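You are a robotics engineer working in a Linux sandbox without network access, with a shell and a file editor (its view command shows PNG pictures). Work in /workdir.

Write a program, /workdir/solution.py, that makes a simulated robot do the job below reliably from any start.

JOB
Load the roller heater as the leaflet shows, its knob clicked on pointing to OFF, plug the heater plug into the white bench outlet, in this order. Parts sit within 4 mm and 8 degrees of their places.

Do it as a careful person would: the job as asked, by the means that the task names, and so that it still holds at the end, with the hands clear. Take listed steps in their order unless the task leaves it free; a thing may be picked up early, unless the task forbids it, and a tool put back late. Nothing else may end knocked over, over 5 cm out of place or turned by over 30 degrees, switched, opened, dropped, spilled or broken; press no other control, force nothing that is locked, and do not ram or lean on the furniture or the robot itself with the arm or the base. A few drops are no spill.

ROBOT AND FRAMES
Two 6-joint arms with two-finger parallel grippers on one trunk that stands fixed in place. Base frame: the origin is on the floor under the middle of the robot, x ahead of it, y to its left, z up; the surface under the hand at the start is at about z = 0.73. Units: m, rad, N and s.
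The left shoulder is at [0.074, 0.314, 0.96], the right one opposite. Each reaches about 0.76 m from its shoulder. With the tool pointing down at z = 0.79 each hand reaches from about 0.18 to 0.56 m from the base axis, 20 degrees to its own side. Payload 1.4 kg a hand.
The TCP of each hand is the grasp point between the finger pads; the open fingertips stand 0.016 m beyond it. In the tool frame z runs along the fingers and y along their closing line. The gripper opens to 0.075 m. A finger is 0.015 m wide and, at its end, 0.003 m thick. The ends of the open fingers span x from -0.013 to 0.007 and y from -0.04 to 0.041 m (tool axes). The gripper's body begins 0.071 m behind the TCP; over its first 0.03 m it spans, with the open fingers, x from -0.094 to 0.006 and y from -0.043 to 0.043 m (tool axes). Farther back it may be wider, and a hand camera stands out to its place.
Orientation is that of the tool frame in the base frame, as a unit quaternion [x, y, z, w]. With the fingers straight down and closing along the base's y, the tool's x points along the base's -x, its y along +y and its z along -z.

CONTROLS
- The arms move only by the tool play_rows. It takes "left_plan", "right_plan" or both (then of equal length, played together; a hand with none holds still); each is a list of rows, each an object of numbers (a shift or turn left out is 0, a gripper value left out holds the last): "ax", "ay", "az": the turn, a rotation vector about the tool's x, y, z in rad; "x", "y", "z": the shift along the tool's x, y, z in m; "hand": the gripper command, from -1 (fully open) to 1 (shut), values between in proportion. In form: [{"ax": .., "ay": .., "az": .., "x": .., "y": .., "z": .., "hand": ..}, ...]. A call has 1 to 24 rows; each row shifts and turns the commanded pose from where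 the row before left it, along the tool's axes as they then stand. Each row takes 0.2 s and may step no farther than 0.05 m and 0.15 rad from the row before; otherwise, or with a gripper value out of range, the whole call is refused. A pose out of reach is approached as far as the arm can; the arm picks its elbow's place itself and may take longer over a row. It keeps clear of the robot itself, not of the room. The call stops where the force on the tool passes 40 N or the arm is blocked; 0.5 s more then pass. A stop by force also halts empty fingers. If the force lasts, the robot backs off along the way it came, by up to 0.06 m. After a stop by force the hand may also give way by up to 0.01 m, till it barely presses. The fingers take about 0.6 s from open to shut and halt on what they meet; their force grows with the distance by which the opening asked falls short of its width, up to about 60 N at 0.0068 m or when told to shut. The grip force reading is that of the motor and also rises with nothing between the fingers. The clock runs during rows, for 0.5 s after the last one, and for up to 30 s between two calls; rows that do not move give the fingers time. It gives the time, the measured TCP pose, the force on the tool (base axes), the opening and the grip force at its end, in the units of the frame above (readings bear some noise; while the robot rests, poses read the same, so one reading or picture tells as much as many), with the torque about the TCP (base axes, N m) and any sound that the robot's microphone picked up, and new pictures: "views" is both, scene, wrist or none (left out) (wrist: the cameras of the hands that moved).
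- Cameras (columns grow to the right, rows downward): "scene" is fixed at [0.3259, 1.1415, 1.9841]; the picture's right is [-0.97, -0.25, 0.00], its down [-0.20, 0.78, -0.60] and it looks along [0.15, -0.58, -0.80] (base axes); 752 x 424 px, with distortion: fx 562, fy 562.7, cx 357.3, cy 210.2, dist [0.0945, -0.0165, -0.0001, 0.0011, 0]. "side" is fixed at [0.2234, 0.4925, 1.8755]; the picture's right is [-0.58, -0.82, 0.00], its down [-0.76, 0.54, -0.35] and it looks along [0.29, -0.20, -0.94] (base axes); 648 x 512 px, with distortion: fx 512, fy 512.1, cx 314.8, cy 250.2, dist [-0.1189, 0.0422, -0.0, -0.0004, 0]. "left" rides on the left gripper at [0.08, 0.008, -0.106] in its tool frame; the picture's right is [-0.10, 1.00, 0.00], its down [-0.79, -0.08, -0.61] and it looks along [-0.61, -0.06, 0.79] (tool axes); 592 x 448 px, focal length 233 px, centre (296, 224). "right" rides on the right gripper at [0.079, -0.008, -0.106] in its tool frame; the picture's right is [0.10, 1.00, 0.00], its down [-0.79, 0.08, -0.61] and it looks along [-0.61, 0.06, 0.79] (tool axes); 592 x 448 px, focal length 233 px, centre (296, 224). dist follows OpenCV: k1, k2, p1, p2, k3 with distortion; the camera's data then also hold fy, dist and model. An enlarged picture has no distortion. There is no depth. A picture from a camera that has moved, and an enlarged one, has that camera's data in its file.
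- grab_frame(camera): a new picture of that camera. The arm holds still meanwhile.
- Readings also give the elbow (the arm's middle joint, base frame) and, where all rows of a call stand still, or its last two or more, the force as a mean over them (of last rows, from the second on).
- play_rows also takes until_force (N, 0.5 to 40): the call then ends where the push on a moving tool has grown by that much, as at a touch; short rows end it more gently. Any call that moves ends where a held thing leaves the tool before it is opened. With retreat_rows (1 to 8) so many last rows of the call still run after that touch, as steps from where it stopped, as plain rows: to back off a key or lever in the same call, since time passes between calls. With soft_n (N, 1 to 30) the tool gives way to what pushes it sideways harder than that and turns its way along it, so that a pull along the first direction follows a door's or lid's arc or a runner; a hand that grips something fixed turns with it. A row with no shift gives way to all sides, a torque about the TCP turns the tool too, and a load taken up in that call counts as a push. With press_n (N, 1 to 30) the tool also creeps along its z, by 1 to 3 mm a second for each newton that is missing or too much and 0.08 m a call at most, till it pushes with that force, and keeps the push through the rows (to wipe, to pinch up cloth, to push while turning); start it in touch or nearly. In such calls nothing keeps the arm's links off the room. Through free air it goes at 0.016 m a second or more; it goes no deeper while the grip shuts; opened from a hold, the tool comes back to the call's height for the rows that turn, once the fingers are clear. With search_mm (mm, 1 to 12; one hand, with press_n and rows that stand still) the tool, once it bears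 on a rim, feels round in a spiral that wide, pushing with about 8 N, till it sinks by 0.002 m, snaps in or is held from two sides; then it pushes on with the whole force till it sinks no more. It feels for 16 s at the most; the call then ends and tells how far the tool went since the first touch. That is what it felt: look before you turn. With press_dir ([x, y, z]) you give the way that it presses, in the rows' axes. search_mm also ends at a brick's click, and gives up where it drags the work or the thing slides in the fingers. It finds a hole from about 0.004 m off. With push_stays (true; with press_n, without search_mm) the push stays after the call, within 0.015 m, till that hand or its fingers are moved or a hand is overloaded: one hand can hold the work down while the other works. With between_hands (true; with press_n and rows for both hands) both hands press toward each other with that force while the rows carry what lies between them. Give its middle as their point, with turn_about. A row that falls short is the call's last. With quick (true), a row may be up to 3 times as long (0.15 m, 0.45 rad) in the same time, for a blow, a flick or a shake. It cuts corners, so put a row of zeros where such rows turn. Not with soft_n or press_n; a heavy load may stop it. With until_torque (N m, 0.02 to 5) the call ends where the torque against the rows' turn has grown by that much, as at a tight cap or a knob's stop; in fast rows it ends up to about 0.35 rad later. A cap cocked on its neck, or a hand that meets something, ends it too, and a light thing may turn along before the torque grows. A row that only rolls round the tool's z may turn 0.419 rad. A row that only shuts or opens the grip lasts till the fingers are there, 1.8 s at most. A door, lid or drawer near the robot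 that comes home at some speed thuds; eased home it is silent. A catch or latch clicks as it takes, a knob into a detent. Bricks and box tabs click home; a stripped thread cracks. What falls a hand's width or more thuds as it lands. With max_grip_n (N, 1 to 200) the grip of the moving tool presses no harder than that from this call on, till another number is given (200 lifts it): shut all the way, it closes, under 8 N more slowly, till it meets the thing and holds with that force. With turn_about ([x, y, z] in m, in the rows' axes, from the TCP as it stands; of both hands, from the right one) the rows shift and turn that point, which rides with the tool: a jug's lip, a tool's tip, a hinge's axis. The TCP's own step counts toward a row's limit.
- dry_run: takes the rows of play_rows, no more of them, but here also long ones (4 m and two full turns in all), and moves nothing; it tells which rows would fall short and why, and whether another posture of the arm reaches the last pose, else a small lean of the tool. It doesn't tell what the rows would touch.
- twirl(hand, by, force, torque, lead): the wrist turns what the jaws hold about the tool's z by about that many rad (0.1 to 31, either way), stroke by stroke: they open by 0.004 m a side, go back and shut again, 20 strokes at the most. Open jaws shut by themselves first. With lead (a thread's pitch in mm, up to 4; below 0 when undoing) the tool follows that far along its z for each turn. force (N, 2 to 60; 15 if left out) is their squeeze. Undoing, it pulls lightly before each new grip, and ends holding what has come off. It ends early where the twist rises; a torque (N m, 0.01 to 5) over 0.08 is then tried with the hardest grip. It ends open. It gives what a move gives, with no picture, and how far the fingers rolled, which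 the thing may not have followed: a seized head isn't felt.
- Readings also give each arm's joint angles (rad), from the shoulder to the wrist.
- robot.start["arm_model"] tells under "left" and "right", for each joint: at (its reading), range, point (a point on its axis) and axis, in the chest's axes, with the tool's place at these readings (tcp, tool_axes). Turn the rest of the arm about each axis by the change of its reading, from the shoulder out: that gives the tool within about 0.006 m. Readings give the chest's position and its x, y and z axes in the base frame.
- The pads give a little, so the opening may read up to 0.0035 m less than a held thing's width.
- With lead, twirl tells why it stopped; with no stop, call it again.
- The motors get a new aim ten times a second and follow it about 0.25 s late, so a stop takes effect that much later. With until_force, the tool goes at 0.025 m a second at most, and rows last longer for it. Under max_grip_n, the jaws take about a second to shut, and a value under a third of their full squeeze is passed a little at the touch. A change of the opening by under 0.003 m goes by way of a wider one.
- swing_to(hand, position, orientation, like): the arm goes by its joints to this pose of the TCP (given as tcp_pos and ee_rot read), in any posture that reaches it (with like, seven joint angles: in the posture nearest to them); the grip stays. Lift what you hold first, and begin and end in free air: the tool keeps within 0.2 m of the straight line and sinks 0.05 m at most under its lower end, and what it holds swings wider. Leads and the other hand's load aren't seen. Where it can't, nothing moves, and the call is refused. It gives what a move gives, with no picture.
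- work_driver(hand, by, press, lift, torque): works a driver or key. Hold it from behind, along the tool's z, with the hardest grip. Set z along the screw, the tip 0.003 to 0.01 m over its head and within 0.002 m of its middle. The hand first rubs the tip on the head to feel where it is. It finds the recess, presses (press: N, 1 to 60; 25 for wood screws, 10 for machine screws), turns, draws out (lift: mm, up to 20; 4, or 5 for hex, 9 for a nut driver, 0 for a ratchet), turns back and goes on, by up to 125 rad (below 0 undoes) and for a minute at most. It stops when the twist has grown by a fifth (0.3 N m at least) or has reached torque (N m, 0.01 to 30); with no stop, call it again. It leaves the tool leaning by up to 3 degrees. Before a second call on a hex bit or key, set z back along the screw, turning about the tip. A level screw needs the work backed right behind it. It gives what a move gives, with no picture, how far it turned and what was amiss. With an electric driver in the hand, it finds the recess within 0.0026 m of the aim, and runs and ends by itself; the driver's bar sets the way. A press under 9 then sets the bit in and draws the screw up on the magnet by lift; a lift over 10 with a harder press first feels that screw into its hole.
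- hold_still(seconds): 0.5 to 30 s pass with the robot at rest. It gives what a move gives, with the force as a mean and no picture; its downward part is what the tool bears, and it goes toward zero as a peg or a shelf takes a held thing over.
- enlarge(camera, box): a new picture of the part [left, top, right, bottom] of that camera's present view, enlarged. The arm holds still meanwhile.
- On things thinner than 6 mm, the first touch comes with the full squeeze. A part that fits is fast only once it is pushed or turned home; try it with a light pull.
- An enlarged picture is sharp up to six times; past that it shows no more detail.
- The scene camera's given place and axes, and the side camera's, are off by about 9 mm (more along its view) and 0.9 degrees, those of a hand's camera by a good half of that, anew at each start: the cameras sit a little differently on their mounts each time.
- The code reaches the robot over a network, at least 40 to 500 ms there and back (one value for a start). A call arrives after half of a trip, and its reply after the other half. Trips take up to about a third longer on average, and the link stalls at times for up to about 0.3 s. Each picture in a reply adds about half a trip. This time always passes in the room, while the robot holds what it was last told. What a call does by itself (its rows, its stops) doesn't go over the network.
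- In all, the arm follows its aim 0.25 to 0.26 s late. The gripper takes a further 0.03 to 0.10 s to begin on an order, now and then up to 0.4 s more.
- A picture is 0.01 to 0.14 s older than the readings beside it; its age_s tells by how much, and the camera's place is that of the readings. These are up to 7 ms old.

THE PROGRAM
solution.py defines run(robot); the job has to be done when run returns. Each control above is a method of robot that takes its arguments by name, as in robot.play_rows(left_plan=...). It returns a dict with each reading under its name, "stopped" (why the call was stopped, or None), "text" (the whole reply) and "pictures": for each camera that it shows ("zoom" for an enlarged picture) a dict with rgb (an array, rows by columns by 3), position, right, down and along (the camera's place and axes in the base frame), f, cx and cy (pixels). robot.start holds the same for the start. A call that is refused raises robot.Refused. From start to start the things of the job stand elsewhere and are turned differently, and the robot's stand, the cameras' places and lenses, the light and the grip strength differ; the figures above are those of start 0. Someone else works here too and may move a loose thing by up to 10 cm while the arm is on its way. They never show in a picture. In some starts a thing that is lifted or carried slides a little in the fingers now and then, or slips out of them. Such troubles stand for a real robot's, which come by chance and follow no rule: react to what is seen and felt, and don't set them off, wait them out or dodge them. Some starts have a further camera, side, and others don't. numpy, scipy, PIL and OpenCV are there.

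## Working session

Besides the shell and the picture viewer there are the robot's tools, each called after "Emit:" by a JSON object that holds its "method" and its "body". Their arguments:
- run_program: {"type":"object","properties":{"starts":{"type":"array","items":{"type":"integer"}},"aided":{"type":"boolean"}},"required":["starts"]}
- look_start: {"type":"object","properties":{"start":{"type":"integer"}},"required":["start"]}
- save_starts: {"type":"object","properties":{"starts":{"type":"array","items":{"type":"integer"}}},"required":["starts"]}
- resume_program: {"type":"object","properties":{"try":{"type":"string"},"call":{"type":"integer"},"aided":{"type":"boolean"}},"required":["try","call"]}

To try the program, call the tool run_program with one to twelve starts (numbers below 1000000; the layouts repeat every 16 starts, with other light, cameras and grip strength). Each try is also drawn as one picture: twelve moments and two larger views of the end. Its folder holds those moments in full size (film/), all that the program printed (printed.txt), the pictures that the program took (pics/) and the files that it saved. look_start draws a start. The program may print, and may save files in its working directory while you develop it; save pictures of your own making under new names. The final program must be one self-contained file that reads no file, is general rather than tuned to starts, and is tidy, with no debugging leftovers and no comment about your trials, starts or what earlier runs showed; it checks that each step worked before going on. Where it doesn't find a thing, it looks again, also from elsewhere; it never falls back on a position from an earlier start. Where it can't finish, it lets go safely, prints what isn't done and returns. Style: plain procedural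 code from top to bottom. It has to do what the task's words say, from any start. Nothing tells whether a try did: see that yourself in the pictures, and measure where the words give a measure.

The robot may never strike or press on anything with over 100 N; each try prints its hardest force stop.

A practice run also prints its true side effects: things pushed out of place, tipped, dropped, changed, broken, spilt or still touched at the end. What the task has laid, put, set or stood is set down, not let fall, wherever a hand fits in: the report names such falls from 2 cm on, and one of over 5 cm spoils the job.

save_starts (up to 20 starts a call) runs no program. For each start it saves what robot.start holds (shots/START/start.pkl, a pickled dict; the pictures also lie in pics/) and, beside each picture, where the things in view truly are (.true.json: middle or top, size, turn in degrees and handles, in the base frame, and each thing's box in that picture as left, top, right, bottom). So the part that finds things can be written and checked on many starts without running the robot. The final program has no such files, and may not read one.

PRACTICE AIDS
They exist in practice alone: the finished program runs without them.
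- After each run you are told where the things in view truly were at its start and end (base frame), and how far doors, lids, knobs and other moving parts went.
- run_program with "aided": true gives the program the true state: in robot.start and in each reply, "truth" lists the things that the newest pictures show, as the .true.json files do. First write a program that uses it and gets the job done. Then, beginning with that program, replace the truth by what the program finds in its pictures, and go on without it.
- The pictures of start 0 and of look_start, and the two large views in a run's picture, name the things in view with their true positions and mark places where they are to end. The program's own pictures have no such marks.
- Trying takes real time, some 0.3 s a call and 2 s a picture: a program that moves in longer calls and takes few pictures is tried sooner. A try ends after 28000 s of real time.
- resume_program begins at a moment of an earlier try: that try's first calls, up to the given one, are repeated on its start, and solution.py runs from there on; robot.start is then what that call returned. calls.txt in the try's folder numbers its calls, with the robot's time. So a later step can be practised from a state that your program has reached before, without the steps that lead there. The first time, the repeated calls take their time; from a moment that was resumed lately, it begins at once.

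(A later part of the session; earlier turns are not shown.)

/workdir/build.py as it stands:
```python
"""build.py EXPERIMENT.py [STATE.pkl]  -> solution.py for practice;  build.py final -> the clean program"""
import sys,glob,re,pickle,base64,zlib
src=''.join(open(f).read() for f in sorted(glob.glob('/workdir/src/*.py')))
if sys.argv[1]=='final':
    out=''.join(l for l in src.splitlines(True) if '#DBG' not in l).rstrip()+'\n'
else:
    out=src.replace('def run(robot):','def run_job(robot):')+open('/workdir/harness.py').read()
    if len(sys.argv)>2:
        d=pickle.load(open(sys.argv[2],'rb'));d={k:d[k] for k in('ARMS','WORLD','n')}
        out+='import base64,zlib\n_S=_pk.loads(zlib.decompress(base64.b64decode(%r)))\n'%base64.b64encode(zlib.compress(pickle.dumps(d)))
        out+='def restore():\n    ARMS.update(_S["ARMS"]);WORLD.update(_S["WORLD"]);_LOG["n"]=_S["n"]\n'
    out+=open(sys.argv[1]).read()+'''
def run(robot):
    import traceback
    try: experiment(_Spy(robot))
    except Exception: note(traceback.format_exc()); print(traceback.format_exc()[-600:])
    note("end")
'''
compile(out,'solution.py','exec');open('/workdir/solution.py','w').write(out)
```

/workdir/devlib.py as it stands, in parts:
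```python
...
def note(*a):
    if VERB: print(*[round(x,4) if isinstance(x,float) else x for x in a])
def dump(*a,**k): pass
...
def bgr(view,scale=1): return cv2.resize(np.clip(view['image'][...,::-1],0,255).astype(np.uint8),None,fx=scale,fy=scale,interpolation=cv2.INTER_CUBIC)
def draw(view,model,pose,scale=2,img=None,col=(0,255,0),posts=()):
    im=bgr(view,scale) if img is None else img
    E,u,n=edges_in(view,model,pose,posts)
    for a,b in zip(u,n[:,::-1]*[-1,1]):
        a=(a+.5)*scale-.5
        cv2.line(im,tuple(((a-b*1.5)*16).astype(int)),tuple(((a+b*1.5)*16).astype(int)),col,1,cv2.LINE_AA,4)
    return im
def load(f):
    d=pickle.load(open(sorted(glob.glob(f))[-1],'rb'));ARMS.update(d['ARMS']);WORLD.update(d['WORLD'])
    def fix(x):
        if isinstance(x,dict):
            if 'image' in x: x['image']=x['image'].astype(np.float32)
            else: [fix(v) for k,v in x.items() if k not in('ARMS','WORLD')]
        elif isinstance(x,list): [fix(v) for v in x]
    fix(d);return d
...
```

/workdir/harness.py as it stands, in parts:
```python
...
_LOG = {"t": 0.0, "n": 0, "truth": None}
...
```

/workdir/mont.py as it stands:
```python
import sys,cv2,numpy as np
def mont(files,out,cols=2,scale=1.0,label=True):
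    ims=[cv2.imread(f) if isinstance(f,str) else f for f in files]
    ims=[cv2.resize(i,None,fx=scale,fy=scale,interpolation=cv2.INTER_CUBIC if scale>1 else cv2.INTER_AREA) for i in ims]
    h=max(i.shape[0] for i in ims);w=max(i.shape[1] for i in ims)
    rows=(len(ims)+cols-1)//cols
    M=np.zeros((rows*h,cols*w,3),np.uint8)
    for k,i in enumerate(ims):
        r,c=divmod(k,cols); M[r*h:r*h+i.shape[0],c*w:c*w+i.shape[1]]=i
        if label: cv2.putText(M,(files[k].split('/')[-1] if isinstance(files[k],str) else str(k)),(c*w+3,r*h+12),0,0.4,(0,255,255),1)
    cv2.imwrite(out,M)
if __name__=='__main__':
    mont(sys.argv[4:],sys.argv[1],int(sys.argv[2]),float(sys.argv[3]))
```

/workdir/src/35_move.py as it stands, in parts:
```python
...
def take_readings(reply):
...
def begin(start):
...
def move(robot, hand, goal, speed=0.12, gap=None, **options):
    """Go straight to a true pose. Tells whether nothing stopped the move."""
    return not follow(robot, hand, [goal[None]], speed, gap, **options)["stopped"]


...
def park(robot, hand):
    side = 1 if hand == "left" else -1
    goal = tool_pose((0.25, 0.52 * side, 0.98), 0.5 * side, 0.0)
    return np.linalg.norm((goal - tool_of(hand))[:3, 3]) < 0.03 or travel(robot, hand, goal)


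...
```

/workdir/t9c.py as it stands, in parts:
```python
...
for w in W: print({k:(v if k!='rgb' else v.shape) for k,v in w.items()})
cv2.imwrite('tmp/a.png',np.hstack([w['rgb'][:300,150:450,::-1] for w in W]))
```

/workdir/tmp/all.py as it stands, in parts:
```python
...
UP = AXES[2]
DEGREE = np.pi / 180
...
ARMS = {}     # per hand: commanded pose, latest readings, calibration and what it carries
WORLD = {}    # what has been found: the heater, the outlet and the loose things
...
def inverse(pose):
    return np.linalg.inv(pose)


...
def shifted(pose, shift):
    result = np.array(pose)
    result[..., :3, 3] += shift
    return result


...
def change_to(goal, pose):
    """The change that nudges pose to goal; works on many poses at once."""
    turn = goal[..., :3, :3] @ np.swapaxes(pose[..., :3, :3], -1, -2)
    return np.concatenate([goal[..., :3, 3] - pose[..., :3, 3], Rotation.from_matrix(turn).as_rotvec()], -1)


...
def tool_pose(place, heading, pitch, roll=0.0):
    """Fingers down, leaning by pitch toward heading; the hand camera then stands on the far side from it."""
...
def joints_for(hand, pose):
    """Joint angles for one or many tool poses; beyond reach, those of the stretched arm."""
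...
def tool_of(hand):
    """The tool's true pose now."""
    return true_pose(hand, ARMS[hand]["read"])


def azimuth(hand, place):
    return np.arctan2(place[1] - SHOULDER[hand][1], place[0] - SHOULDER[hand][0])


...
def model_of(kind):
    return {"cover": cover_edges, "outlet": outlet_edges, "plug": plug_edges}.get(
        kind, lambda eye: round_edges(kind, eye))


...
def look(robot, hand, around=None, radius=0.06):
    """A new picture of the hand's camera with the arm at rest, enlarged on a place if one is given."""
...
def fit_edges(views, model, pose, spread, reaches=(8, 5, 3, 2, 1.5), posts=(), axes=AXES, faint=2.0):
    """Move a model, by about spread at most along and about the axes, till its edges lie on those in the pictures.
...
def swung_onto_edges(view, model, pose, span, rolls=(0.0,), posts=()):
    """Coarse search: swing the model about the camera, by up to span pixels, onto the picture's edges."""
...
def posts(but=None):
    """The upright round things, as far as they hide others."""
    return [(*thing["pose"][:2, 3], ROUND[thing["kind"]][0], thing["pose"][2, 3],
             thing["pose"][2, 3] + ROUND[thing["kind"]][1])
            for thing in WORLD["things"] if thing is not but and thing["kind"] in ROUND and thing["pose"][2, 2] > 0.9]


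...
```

```bash
cd /workdir; cat > show.py <<'EOF'
"""show.py RUN_DIR n1 n2 ... : overlays of the dumps with these call numbers"""
from devlib import *
ims=[]
for n in sys.argv[2:]:
    for f in sorted(glob.glob(sys.argv[1]+'/d%04d_*.pkl'%int(n))):
        d=load(f)
        if 'view' not in d: continue
        v=d['view'];im=bgr(v,1)
        draw(v,heater_edges,d.get('heater',WORLD['heater']),1,im,(0,255,255),posts())
        if 'pose' in d: draw(v,model_of(d['kind']),d['pose'],1,im)
        im=np.ascontiguousarray(im[::-1,::-1]);cv2.putText(im,f.split('/')[-1][:-4],(5,15),0,.5,(0,0,255),1);ims.append(im)
w=2 if len(ims)in(2,4) else min(3,len(ims));ims+=[ims[0]*0]*(-len(ims)%w)
cv2.imwrite('tmp/a.png',np.vstack([np.hstack(ims[i:i+w]) for i in range(0,len(ims),w)]))
EOF
python show.py runs/013_start0 86 93 103 113 119; grep -h "search\|crept\|no way\|resync" runs/013_*/log.txt | cut -c1-130 | head -30;  grep -h "load \|heater\|check\|sits\|grip" runs/013_start1[13]/log.txt | cut -c1-100 | head -64
```

```text
 164.8 #82 c25 search ['medium'] left (0.38, 0.08) 25
 188.6 #86 c26 search ['medium'] left (0.7, 0.1) 25
 194.0 #89 c27 search ['medium'] left (0.72, 0.3) 25
 199.2 #92 c27 search ['medium'] left (0.38, 0.33) 25
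 267.2 #126 c35 resync left None True [ 0.8 -0.3  2. ]
 268.4 #127 c35 resync left None True [ 0.2 -0.4 -0.2]
 269.5 #128 c35 resync left None True [ 0.  -1.   0.6]
 187.2 #91 c29 grip 36.4 37.4 [-0.9   0.8  -1.29 -2.18  1.59  3.19]
 192.9 #94 c29 load 0.9778 [ -0.65  -0.18  -0.4    3.79 -12.63  -2.47] 36.4
 192.9 #94 c29 heater 0.8091 [-0.15  0.82  0.2   2.4   2.15 -0.26]
 198.0 #98 c29 load 0.9318 [ 0.06  0.07 -0.09 -0.17 -0.19  0.13] 36.4
 198.0 #98 c29 heater 0.7909 [ 0.26  1.31  0.34  3.58  1.72 -2.09]
 198.0 #98 c29 check [-0.56  0.5  55.78]
 206.7 #104 c30 heater 0.7719 [-0.17  0.64  0.58  3.37  0.16 -0.33]
 206.7 #104 c30 sits 0.8548 [ 0.06  0.39  2.23 -0.2   6.34  0.49]
 222.0 #111 c32 grip 37.0 37.4 [-0.74 -0.41 -2.75  0.25  4.2  -5.38]
 228.5 #114 c33 load 0.8837 [ -0.29  -0.24  -0.11   1.66 -11.61  -1.12] 37.0
 228.5 #114 c33 heater 0.8113 [-0.67 -0.3   0.6   2.87  3.74 -2.13]
 233.5 #118 c33 load 0.9302 [ 0.05  0.09 -0.03 -0.77 -0.23  0.47] 37.0
 233.5 #118 c33 heater 0.8365 [-0.13 -0.11  0.58  3.27  3.82 -0.79]
 233.5 #118 c33 check [-0.94 -0.14 55.41]
 242.2 #124 c33 heater 0.8056 [-0.28  0.2   0.95  3.07  3.17 -0.88]
 242.2 #124 c33 sits 0.8387 [-0.03  0.23  1.89  1.02  3.82  0.14]
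 270.8 #131 c47 grip 36.9 37.4 [-0.19  0.29 -1.26 -2.74 -0.59  2.15]
 280.0 #135 c48 load 0.9091 [-0.21 -0.3   0.26  1.54  1.02 -2.95] 36.9
 280.0 #135 c48 heater 0.7083 [-0.7   0.66  0.97  1.41 -0.35  0.06]
 284.9 #139 c48 load 0.8182 [-0.18 -0.19  0.19  0.77 -9.11 -1.48] 36.9
 284.9 #139 c48 heater 0.6761 [-0.67  0.38  0.99  0.06  0.76 -0.4 ]
 284.9 #139 c48 check [-0.51  0.2  54.34]
 294.1 #145 c48 heater 0.6579 [-0.3   0.32  1.21 -0.19  0.13  0.57]
 294.1 #145 c48 sits 0.7115 [ 0.32 -0.21  1.19 -1.18  1.31  0.02]
 322.9 #153 c59 grip 35.7 37.4 [-1.16  1.26 -2.46  1.64 13.31  0.81]
 327.9 #156 c59 load 0.7273 [  0.88   0.31   0.59  -1.49 -10.02   0.96] 35.5
 359.8 #170 c61 grip 35.2 37.4 [ 0.18 -1.22  0.55  3.04 -5.87 -1.35]
 366.9 #173 c62 load 0.8182 [-0.58 -0.22 -0.36  8.74 -9.78 -5.8 ] 35.2
 366.9 #173 c62 heater 0.7656 [-0.35  0.33  0.39  0.19  2.77 -1.2 ]
 375.7 #179 c62 load 0.7727 [-0.03  0.08  0.06 -1.29 -3.47  0.91] 35.2
 375.7 #179 c62 heater 0.7759 [-0.01 -0.09  0.67 -0.06  1.22 -0.32]
 375.7 #179 c62 check [ 0.38  0.92 50.2 ]
 384.5 #185 c62 heater 0.7931 [-0.34 -0.24  1.    0.16  0.96 -0.97]
 384.5 #185 c62 sits 0.8065 [ 0.36  0.58  1.57  3.16  3.06 -0.06]
 398.9 #191 c66 grip 29.2 29.6 [ 0.63  0.57  2.62 -2.37 -7.72  2.31]
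 404.3 #194 c66 load 0.8913 [-0.31  0.21  0.42 -2.87 -5.45  1.92] 29.2
 404.3 #194 c66 heater 0.8099 [-0.8  -0.62  0.55  3.21  3.51 -2.54]
 409.0 #198 c66 load 0.9565 [ 0.04  0.18 -0.01 -3.32 -0.26  2.24] 29.2
 409.0 #198 c66 heater 0.7589 [-0.45 -0.24  0.33  2.85  3.4  -0.76]
 409.0 #198 c66 check [-0.59 -0.54 53.06]
 418.3 #204 c66 heater 0.7034 [-0.24 -0.01  0.2   1.75  3.92 -0.71]
 418.3 #204 c66 sits 0.9194 [-1.18  0.43  2.61 -0.52  2.12  0.12]
 227.5 #105 c32 grip 36.1 37.4 [-0.86  0.22 -0.77  2.69  0.09 -0.05]
 233.7 #108 c32 load 0.8444 [ -0.66  -0.32   0.38   5.77 -10.84  -3.81] 36.1
 233.7 #108 c32 heater 0.8113 [-0.42 -0.54  0.45  0.98  2.89 -2.52]
 243.2 #114 c32 load 0.8667 [-0.05  0.03  0.05  0.75 -5.68 -0.5 ] 36.1
 243.2 #114 c32 heater 0.8571 [-0.12 -0.49  0.87  1.54  3.   -2.61]
 243.2 #114 c32 check [ 1.33 -0.42 54.65]
 253.1 #120 c33 heater 0.844 [-0.35 -0.61  1.12  2.37  2.06 -1.03]
 253.1 #120 c33 sits 0.871 [-0.35 -0.01  2.15 -0.44  6.27  0.34]
 271.4 #129 c35 grip 36.9 37.4 [ 0.24  0.13 16.15 -0.3  -3.25  1.24]
 278.3 #132 c36 load 0.9811 [-0.53 -0.29  0.15  0.74  2.95 -0.36] 36.9
 278.3 #132 c36 heater 0.8972 [-0.11  0.61  0.14 -0.84  2.8   1.11]
 284.1 #136 c36 load 0.9623 [ 0.01 -0.04 -0.    1.07  0.08 -0.52] 36.9
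 284.1 #136 c36 heater 0.8868 [-0.1   1.04  0.53  0.47  3.16  1.83]
 284.1 #136 c36 check [ 0.06  0.33 52.08]
 293.5 #142 c36 heater 0.8932 [0.3  1.14 0.9  2.26 2.41 0.98]
 293.5 #142 c36 sits 0.8387 [-0.67  0.07  2.39 -1.94  6.35  0.47]
 308.5 #148 c38 grip 35.6 37.4 [-0.78  0.09  1.07  0.07 -0.04 -5.69]
 318.5 #152 c39 load 0.8261 [ -0.45  -0.07  -0.29   5.61 -19.8   -3.56] 35.6
 318.5 #152 c39 heater 0.7683 [-0.26  0.83  0.31 -0.73  1.7   0.89]
 328.0 #158 c39 load 0.8478 [-0.01  0.12  0.   -5.53  2.26  3.59] 35.6
 328.0 #158 c39 heater 0.7368 [-0.18  0.6   0.82 -2.43  1.24  0.49]
 328.0 #158 c39 check [ 1.    0.53 50.8 ]
```

View /workdir/tmp/a.png

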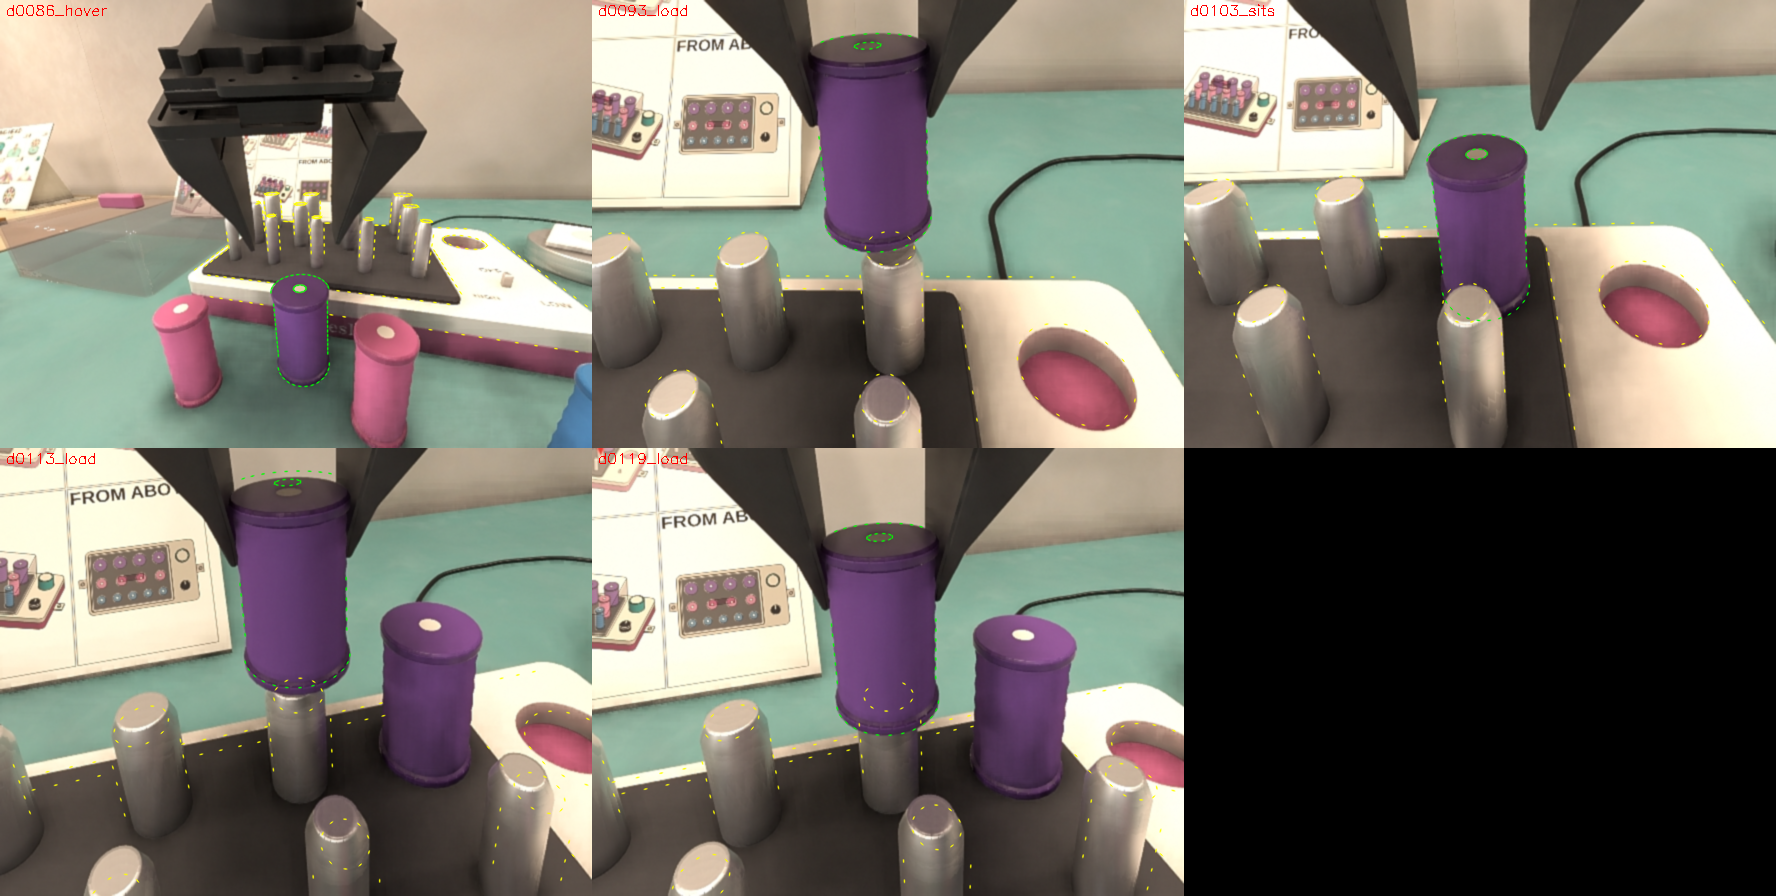

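```bash
cd /workdir; cat > t11.py <<'EOF'
from devlib import *
import devlib
devlib.VERB=False
for f in sorted(glob.glob('runs/013_start0/d*')):
    d=load(f)
    if 'view' not in d: continue
    v=d['view']
    p=swung_onto_edges(v,heater_edges,WORLD['heater'],40,posts=posts())
    p,sh,_=fit_edges([v],heater_edges,p,[.01]*3+[.03]*3,(8,5,3,2,1.5),posts())
    T=v['tool'];T2=WORLD['heater']@inverse(p)@T
    print(f[-14:],joints_for(v['hand'],v['read']),round(sh,2),change_to(T2,T)*1e3)
print(ARMS['left']['errors']*1e3)
EOF
python t11.py; sed -n '/ #11[0-9] /p' runs/013_start0/log.txt | grep text | cut -c1-300; sed -n '108,123p' runs/013_start0/calls.txt
```

```text
0086_hover.pkl [ 0.085  0.442  1.171  0.216  0.034 -0.101] 0.82 [-0.969 -0.714  0.749  0.092  1.468 -1.319]
d0093_load.pkl [-0.113  1.022  2.395  0.857  0.024 -0.084] 0.84 [-0.159  1.084  0.957 -6.663 -5.64   0.726]
d0097_load.pkl [-0.122  1.043  2.403  0.853  0.026 -0.081] 0.91 [-0.318  0.724  0.896 -7.145 -4.154 -0.028]
d0103_sits.pkl [-0.125  1.066  2.369  0.808  0.032 -0.082] 0.86 [-0.355  0.617  1.413 -5.36  -3.809  0.057]
0106_hover.pkl [-0.509  0.484  1.238  0.232  0.003 -0.059] 0.92 [ 0.409  2.906  1.645 -7.22  -1.468 -2.289]
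d0113_load.pkl [ 0.004  1.156  2.665  1.014 -0.185  0.242] 0.79 [-6.238  1.327 -0.942 -2.63  -3.013  2.142]
d0119_load.pkl [ 0.01   1.129  2.548  0.93  -0.197  0.243] 0.77 [-3.538  0.562  0.142 -2.878 -2.359  0.428]
[-61.903  12.744  31.479 -63.36   21.115  14.118   0.      0.945   0.429   7.479  14.29    0.     -2.254   0.75   -4.941   4.603   2.428  -4.2    -3.104   0.346 -13.67 ]
108 239.7 s play_rows
109 241.4 s play_rows
110 243.4 s play_rows
111 248.4 s play_rows
112 250.0 s hold_still
113 250.4 s enlarge
114 252.3 s play_rows
115 254.8 s play_rows
116 256.8 s play_rows
117 258.8 s play_rows
118 260.4 s hold_still
119 260.9 s enlarge
120 263.0 s play_rows
121 265.4 s play_rows
122 267.4 s play_rows
```

```bash
cd /workdir; cat > ex/e5.py <<'EOF'
def experiment(robot):
    restore();a=ARMS["left"];take_readings(robot.hold_still(seconds=.5));a["command"]=a["read"]
    P=shifted(tool_of("left"),.015*UP)
    for dx in (None,0,-.01,-.02,-.04,-.02,-.01,0,.004):
        if dx is not None: move(robot,"left",shifted(P,(dx,0,0)))
        take_readings(robot.hold_still(seconds=1.));r=_LOG["reply"]
        v=look(robot,"left")
        p=swung_onto_edges(v,heater_edges,WORLD['heater'],20,posts=posts())
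        p,sh,_=fit_edges([v],heater_edges,p,[.01]*3+[.03]*3,(8,5,3,2,1.5),posts())
        T=v['tool'];T2=WORLD['heater']@inverse(p)@T
        note(dx,r["left_joint angles"],np.round(joints_for("left",a["raw"]),3).tolist(),sh,change_to(T2,T)*1e3)
EOF
python build.py ex/e5.py runs/013_start0/d0113_load.pkl
```

```text
(no output)
```

Emit:
{"method": "resume_program", "body": {"try": "013_start0", "call": 112}}

```text
start 0: the program ran to its end; ended at 299 s after 36 calls; force stops 0; side effects: hr large is still touched; picture: runs/014_start0/film.png
truly, at the start (base frame, m): large heated roller middle [0.477, 0.337, 0.761], turned -142.0 degrees; large heated roller middle [0.433, 0.075, 0.761], turned -24.0 degrees; large heated roller middle [0.508, 0.097, 0.761], turned -69.0 degrees; large heated roller middle [0.436, -0.225, 0.761], turned 172.0 degrees; medium heated roller middle [0.479, -0.094, 0.761], turned 158.0 degrees; medium heated roller middle [0.441, 0.292, 0.761], turned 103.0 degrees; medium heated roller middle [0.376, 0.279, 0.761], turned 64.0 degrees; medium heated roller middle [0.454, 0.406, 0.761], turned -67.0 degrees; small heated roller middle [0.417, 0.215, 0.761], turned -25.0 degrees; small heated roller middle [0.397, -0.074, 0.761], turned -104.0 degrees; small heated roller middle [0.34, 0.004, 0.761], turned -75.0 degrees; small heated roller middle [0.335, -0.125, 0.761], turned 124.0 degrees; small heated roller middle [0.365, 0.099, 0.761], turned 174.0 degrees; roller pin pot middle [0.486, 0.692, 0.752], turned 125.0 degrees; clear roller cover middle [0.648, 0.608, 0.779], turned -100.0 degrees; heat knob middle [0.381, 0.443, 0.739], turned 22.0 degrees
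truly, at the end (base frame, m): large heated roller middle [0.629, 0.228, 0.803], turned -152.0 degrees; large heated roller middle [0.637, 0.282, 0.877], turned -17.0 degrees; large heated roller middle [0.465, 0.032, 0.761], turned -68.0 degrees; large heated roller middle [0.436, -0.225, 0.761], turned 172.0 degrees; medium heated roller middle [0.479, -0.094, 0.761], turned 158.0 degrees; medium heated roller middle [0.441, 0.292, 0.761], turned 103.0 degrees; medium heated roller middle [0.376, 0.279, 0.761], turned 64.0 degrees; medium heated roller middle [0.454, 0.406, 0.761], turned -67.0 degrees; small heated roller middle [0.417, 0.215, 0.761], turned -25.0 degrees; small heated roller middle [0.397, -0.074, 0.761], turned -104.0 degrees; small heated roller middle [0.34, 0.004, 0.761], turned -75.0 degrees; small heated roller middle [0.335, -0.125, 0.761], turned 124.0 degrees; small heated roller middle [0.365, 0.099, 0.761], turned 174.0 degrees; roller pin pot middle [0.486, 0.692, 0.752], turned 125.0 degrees; clear roller cover middle [0.648, 0.608, 0.779], turned -100.0 degrees; heat knob middle [0.381, 0.443, 0.739], turned 22.0 degrees
```

```bash
cd /workdir; grep -v text: runs/014*/log.txt
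```

```text
 247.6 #117 c1 None [-0.005, 1.173, 0.0, 0.473, 1.031, 1.388, -0.243] [0.005, 1.171, 2.663, 1.028, -0.183, 0.243] 0.8281 [-6.63  0.36 -0.92  1.99  4.53  0.56]
 253.8 #121 c1 0 [-0.005, 1.203, 0.0, 0.384, 1.105, 1.388, -0.243] [0.004, 1.191, 2.733, 1.091, -0.183, 0.243] 0.3039 [ -5.28  -1.45  -6.18  -1.58  35.61 -15.95]
 256.8 #122 c1 resync left None True [-8.1  0.3 -0.1]
 260.4 #125 c1 -0.01 [-0.005, 1.014, 0.0, 0.679, 0.93, 1.388, -0.244] [0.005, 1.014, 2.462, 0.931, -0.183, 0.244] 0.9193 [-2.3   0.58  0.21 -1.19 -4.46  0.32]
 266.6 #129 c2 -0.02 [-0.002, 1.018, 0.0, 0.777, 0.946, 1.384, -0.243] [0.003, 1.02, 2.367, 0.949, -0.188, 0.244] 0.8216 [0.02 0.17 1.04 1.04 0.64 2.64]
 272.8 #133 c2 -0.04 [-0.002, 0.894, 0.0, 1.014, 0.829, 1.384, -0.243] [0.002, 0.894, 2.13, 0.831, -0.186, 0.243] 0.85 [ 0.86 -0.03  1.27 -0.44 -0.8   0.78]
 279.0 #137 c2 -0.02 [-0.003, 1.016, 0.0, 0.764, 0.949, 1.384, -0.243] [0.003, 1.016, 2.378, 0.95, -0.187, 0.242] 0.7792 [-0.15  0.24  0.92 -0.22 -2.06 -0.18]
 285.2 #141 c2 -0.01 [-0.003, 1.11, 0.0, 0.586, 1.04, 1.384, -0.243] [0.004, 1.108, 2.55, 1.036, -0.187, 0.242] 0.8235 [-2.28  0.23  0.76  0.19  1.25 -0.25]
 288.3 #142 c2 resync left None True [-0.2  0.5 -0.7]
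 291.8 #145 c2 0 [-0.005, 1.271, 0.0, 0.278, 1.154, 1.384, -0.243] [0.004, 1.255, 2.833, 1.137, -0.186, 0.243] 0.465 [-6.69 -0.38 -2.94 -4.85  9.08 -7.7 ]
 298.2 #149 c3 0.004 [-0.007, 1.218, 0.0, 0.307, 1.108, 1.384, -0.244] [0.007, 1.207, 2.811, 1.097, -0.188, 0.245] 0.9133 [-4.7   0.89 -0.75 -0.96  1.94  0.8 ]
 298.2 #149 c3 end
```

```bash
cd /workdir; grep -h text: runs/014*/log.txt runs/013*/log.txt | cut -c1-300 | head -8; sed -n '/#12[2-9] /p' runs/013_start13/log.txt | cut -c1-150; grep -h "settle\|lower" runs/013_start11/log.txt | cut -c1-110 | head -50; sed -n '1,/survey/p' runs/013_start0/log.txt | cut -c1-110
```

```text
 266.1 #125 c35   text: left hand out of reach, approached as far as the arm can: row 4 (row 4: the arm would meet the robot's body; short by 0.012 m and 0.0 rad)
 267.2 #126 c35   text: left hand out of reach, approached as far as the arm can: row 1 (row 1: the arm would meet the robot's body; short by 0.004 m and 0.0 rad)
 268.4 #127 c35   text: left hand out of reach, approached as far as the arm can: row 1 (row 1: the arm would meet the robot's body; short by 0.004 m and 0.0 rad)
 269.5 #128 c35   text: left hand out of reach, approached as far as the arm can: row 1 (row 1: the arm would meet the robot's body; short by 0.004 m and 0.0 rad)
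 261.3 #123 c35 hover 0.9677 [-0.85 -1.11  1.76]
 266.1 #125 c35   text: left hand out of reach, approached as far as the arm can: row 4 (row 4: the arm would meet the robot's body; short by 0.012 m 
 266.1 #125 c35 settle left 0 [ -1.51   0.79 -18.53   3.82   8.25  -4.86]
 267.2 #126 c35   text: left hand out of reach, approached as far as the arm can: row 1 (row 1: the arm would meet the robot's body; short by 0.004 m 
 267.2 #126 c35 resync left None True [ 0.8 -0.3  2. ]
 267.2 #126 c35 settle left 1 [ -0.85   0.55 -16.57   3.76   6.21  -3.52]
 268.4 #127 c35   text: left hand out of reach, approached as far as the arm can: row 1 (row 1: the arm would meet the robot's body; short by 0.004 m 
 268.4 #127 c35 resync left None True [ 0.2 -0.4 -0.2]
 268.4 #127 c35 settle left 2 [ -1.01   0.1  -16.6    1.41   7.11  -5.06]
 269.5 #128 c35   text: left hand out of reach, approached as far as the arm can: row 1 (row 1: the arm would meet the robot's body; short by 0.004 m 
 269.5 #128 c35 resync left None True [ 0.  -1.   0.6]
 269.5 #128 c35 settle left 3 [ -0.92   0.09 -16.6    1.4    7.13  -5.09]
 271.4 #129 c35 grip 36.9 37.4 [ 0.24  0.13 16.15 -0.3  -3.25  1.24]
 271.4 #129 c35 tool_for -0.8005
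 183.8 #89 c29 settle left 0 [-2.14 -0.47 -3.48  0.6   3.96 -3.91]
 185.4 #90 c29 settle left 1 [-0.48 -0.58 -0.79 -0.62 -1.71 -0.96]
 194.8 #95 c29 settle left 0 [ 1.9   1.68  0.3   2.73 -5.6   5.66]
 196.6 #96 c29 settle left 1 [ 0.18  0.1  -1.28 -2.21 -3.26  2.01]
 200.2 #99 c29 lower 0.0375 [-0.34  0.48 39.6   0.56 -2.87  1.73] [ 4.7 -1.9  0.2]
 202.4 #100 c29 lower -0.002 [-0.27  0.79  2.53  0.53 -2.92  3.91] [-1.2  0.1  3.9]
 218.8 #109 c32 settle left 0 [-1.14 -0.31 -5.32 -0.91  5.5  -8.17]
 220.4 #110 c32 settle left 1 [ 1.28  0.41  1.55  1.59 -5.94  4.49]
 230.3 #115 c33 settle left 0 [ 2.07  0.67  0.3   2.89 -4.71 -3.05]
 232.1 #116 c33 settle left 1 [-0.45  0.44 -1.07 -2.21 -1.33  2.66]
 235.5 #119 c33 lower 0.0375 [-0.31  0.03 38.48  3.8  -0.91 -3.23] [-0.7 -0.2  0. ]
 237.8 #120 c33 lower -0.002 [-0.26  0.16  2.32  3.42 -3.43 -3.43] [-1.9 -0.4  2.8]
 267.4 #129 c47 settle left 0 [-1.27 -0.9  -5.64  1.27  4.2  -1.44]
 269.0 #130 c47 settle left 1 [-0.12 -0.46  0.06  1.26  4.21 -1.43]
 281.7 #136 c48 settle left 0 [  2.67   0.61  -0.9    3.07 -13.33  -4.37]
 283.6 #137 c48 settle left 1 [ 0.47  0.12  0.29  0.48 -2.77  2.51]
 287.1 #140 c48 lower 0.0375 [ 0.26  0.11 34.77  0.52  2.42 -2.68] [ 0.2 -0.3  0.4]
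 289.2 #141 c48 lower -0.002 [ 0.36  0.39  0.89  1.81 -0.89 -2.26] [-3.1  0.   2.6]
 319.6 #151 c58 settle right 0 [-0.6  -0.45 -4.87  3.98  7.22 -1.33]
 321.2 #152 c58 settle right 1 [  0.88  -0.6    1.85   2.81 -11.56  -2.02]
 330.6 #157 c59 settle right 0 [ 0.32  0.82 -1.29  0.75  2.57  7.79]
 356.4 #168 c61 settle left 0 [-1.65 -1.06 -4.9   6.05  1.66 -4.87]
 358.0 #169 c61 settle left 1 [-0.48  0.71 -0.58  2.94  3.94  1.2 ]
 368.9 #174 c62 settle left 0 [ 2.57  1.9   1.58  6.48 -7.1   0.4 ]
 370.9 #175 c62 settle left 1 [  1.51   0.11   4.22  -2.04 -10.65   0.39]
 372.7 #176 c62 settle left 2 [-1.63 -0.86 -4.89 -2.53  6.32  0.13]
 374.3 #177 c62 settle left 3 [ 0.23 -0.39  3.91  0.96 -4.67 -0.85]
 377.8 #180 c62 lower 0.0375 [-0.79  0.43 36.19 -0.8   6.57  0.85] [ 0.7  0.1 -1. ]
 380.0 #181 c62 lower -0.002 [-0.72  0.77  2.71 -0.17 -1.7   3.22] [-0.8 -0.5 -0.4]
 397.2 #190 c66 settle left 0 [-0.66  0.21 -3.74  4.33  7.98  5.72]
 406.0 #195 c66 settle left 0 [ 1.56 -1.91 -3.39  3.19 -2.66 -8.99]
 407.6 #196 c66 settle left 1 [ 0.15  0.27  1.63 -1.24  0.6   0.09]
 411.1 #199 c66 lower 0.0375 [ 0.19  0.28 38.18  5.62  3.05 -0.16] [ 0.  -0.2  1.6]
 413.3 #200 c66 lower -0.002 [ 0.2   0.44  2.14  6.68  6.51 -1.17] [-1.3  0.7  3.4]
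  26.1 #11 c2 sight left True 0.9377 [  4.1   -4.83 -17.67 -21.18  89.92 -12.62]
  32.2 #14 c3 sight left True 0.9748 [10.97  0.    6.83  1.74 -9.15 -3.78]
  38.0 #17 c4 sight left True 0.9571 [-6.95 -0.1  -4.67 -5.38 20.44  3.98]
  44.8 #20 c4 sight left False 0.8947 [ 3.01 -3.49  1.73  3.35  1.52  1.97]
  50.1 #23 c4 sight left False 0.9412 [-3.41 -1.29 -3.09 -3.56  9.25 -1.84]
  55.0 #26 c5 sight left False 0.9009 [ 1.78  0.12  1.57 -4.27 -5.56 -1.1 ]
  61.5 #29 c5 sight left False 0.9231 [ 1.1  -2.04 -0.78 -3.76 -9.16  1.48]
  67.6 #32 c5 sight left False 0.9439 [-3.   -0.42  0.55 -3.97 -1.45 -0.02]
  73.1 #35 c5 sight left False 0.8 [ 1.43  0.27  1.67  3.51 -0.43  2.32]
 121.0 #58 c8 sight right True 0.2353 [-32.55  19.14  -3.72  68.34  95.87 -15.56]
 127.4 #61 c10 sight right True 0.8163 [-31.57   2.45   8.34  25.93   5.3   -7.8 ]
 127.4 #61 c12 sight right True 0.8716 [ 0.77  0.48  0.48  2.06 -0.18 -3.23]
 136.6 #64 c14 sight right True 0.7726 [-0.26 -0.05 -0.55  2.73  4.27  0.5 ]
 143.4 #67 c14 sight right False 0.8261 [-1.1  -0.14 -0.14 -1.56  4.17 -1.21]
 148.8 #70 c14 sight right False 0.7629 [ 0.   -0.03  0.   -0.15 -0.43 -0.37]
 169.4 #82 c28 survey True []
```

```bash
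cd /workdir; cat > ex/e6.py <<'EOF'
def experiment(robot):
    import re
    begin(robot.start);park(robot,"left");park(robot,"right");out=[]
    for hand,ys in (("left",(-.1,0,.1,.2,.3,.4,.5,.6)),("right",(-.3,-.15,0,.1))):
      for y in ys:
        for z in (.745,.78,.87):
          for pitch,sw in ((10,0),(30,0),(50,0),(25,60),(25,-60)):
            if (sw or hand=="right") and z!=.78: continue
            P=[tool_pose((x,y,z),azimuth(hand,(x,y))+sw*DEGREE,pitch*DEGREE) for x in np.arange(.41,.185,-.01)]
            rows=[];c=ARMS[hand]["command"]
            for p in P:
                s=inverse(c)@p;c=p;rows.append(dict(zip(("x","y","z","ax","ay","az"),np.r_[s[:3,3],Rotation.from_matrix(s[:3,:3]).as_rotvec()].tolist())))
            r=robot._r.dry_run(**{hand+"_plan":rows});out.append((hand,y,z,pitch,sw,np.array(P),r["text"]))
    dump("dry",out=out)
EOF
python build.py ex/e6.py
```

```text
(no output)
```

Emit:
{"method": "run_program", "body": {"starts": [13]}}

```text
start 13: the program ran to its end; ended at 56 s after 110 calls; force stops 0; side effects: none; picture: runs/015_start13/film.png
truly, at the start (base frame, m): large heated roller middle [0.398, -0.228, 0.761], turned 25.0 degrees; large heated roller middle [0.277, 0.124, 0.761], turned 84.0 degrees; large heated roller middle [0.368, 0.398, 0.761], turned 83.0 degrees; large heated roller middle [0.324, -0.054, 0.761], turned 33.0 degrees; medium heated roller middle [0.346, 0.102, 0.761], turned 68.0 degrees; medium heated roller middle [0.351, 0.01, 0.761], turned -66.0 degrees; medium heated roller middle [0.254, -0.023, 0.761], turned 68.0 degrees; medium heated roller middle [0.318, 0.328, 0.761], turned 161.0 degrees; small heated roller middle [0.44, 0.042, 0.761], turned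 75.0 degrees; small heated roller middle [0.397, -0.06, 0.761], turned 16.0 degrees; small heated roller middle [0.318, -0.168, 0.761], turned -160.0 degrees; small heated roller middle [0.295, 0.051, 0.761], turned -148.0 degrees; small heated roller middle [0.523, -0.19, 0.761], turned -30.0 degrees; roller pin pot middle [0.391, 0.48, 0.752], turned -175.0 degrees; clear roller cover middle [0.577, 0.608, 0.779], turned -100.0 degrees; heat knob middle [0.407, 0.743, 0.739], turned -56.0 degrees
truly, at the end (base frame, m): large heated roller middle [0.398, -0.228, 0.761], turned 25.0 degrees; large heated roller middle [0.277, 0.124, 0.761], turned 84.0 degrees; large heated roller middle [0.368, 0.398, 0.761], turned 83.0 degrees; large heated roller middle [0.324, -0.054, 0.761], turned 33.0 degrees; medium heated roller middle [0.346, 0.102, 0.761], turned 68.0 degrees; medium heated roller middle [0.351, 0.01, 0.761], turned -66.0 degrees; medium heated roller middle [0.254, -0.023, 0.761], turned 68.0 degrees; medium heated roller middle [0.318, 0.328, 0.761], turned 161.0 degrees; small heated roller middle [0.44, 0.042, 0.761], turned 75.0 degrees; small heated roller middle [0.397, -0.06, 0.761], turned 16.0 degrees; small heated roller middle [0.318, -0.168, 0.761], turned -160.0 degrees; small heated roller middle [0.295, 0.051, 0.761], turned -148.0 degrees; small heated roller middle [0.523, -0.19, 0.761], turned -30.0 degrees; roller pin pot middle [0.391, 0.48, 0.752], turned -175.0 degrees; clear roller cover middle [0.577, 0.608, 0.779], turned -100.0 degrees; heat knob middle [0.407, 0.743, 0.739], turned -56.0 degrees
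```

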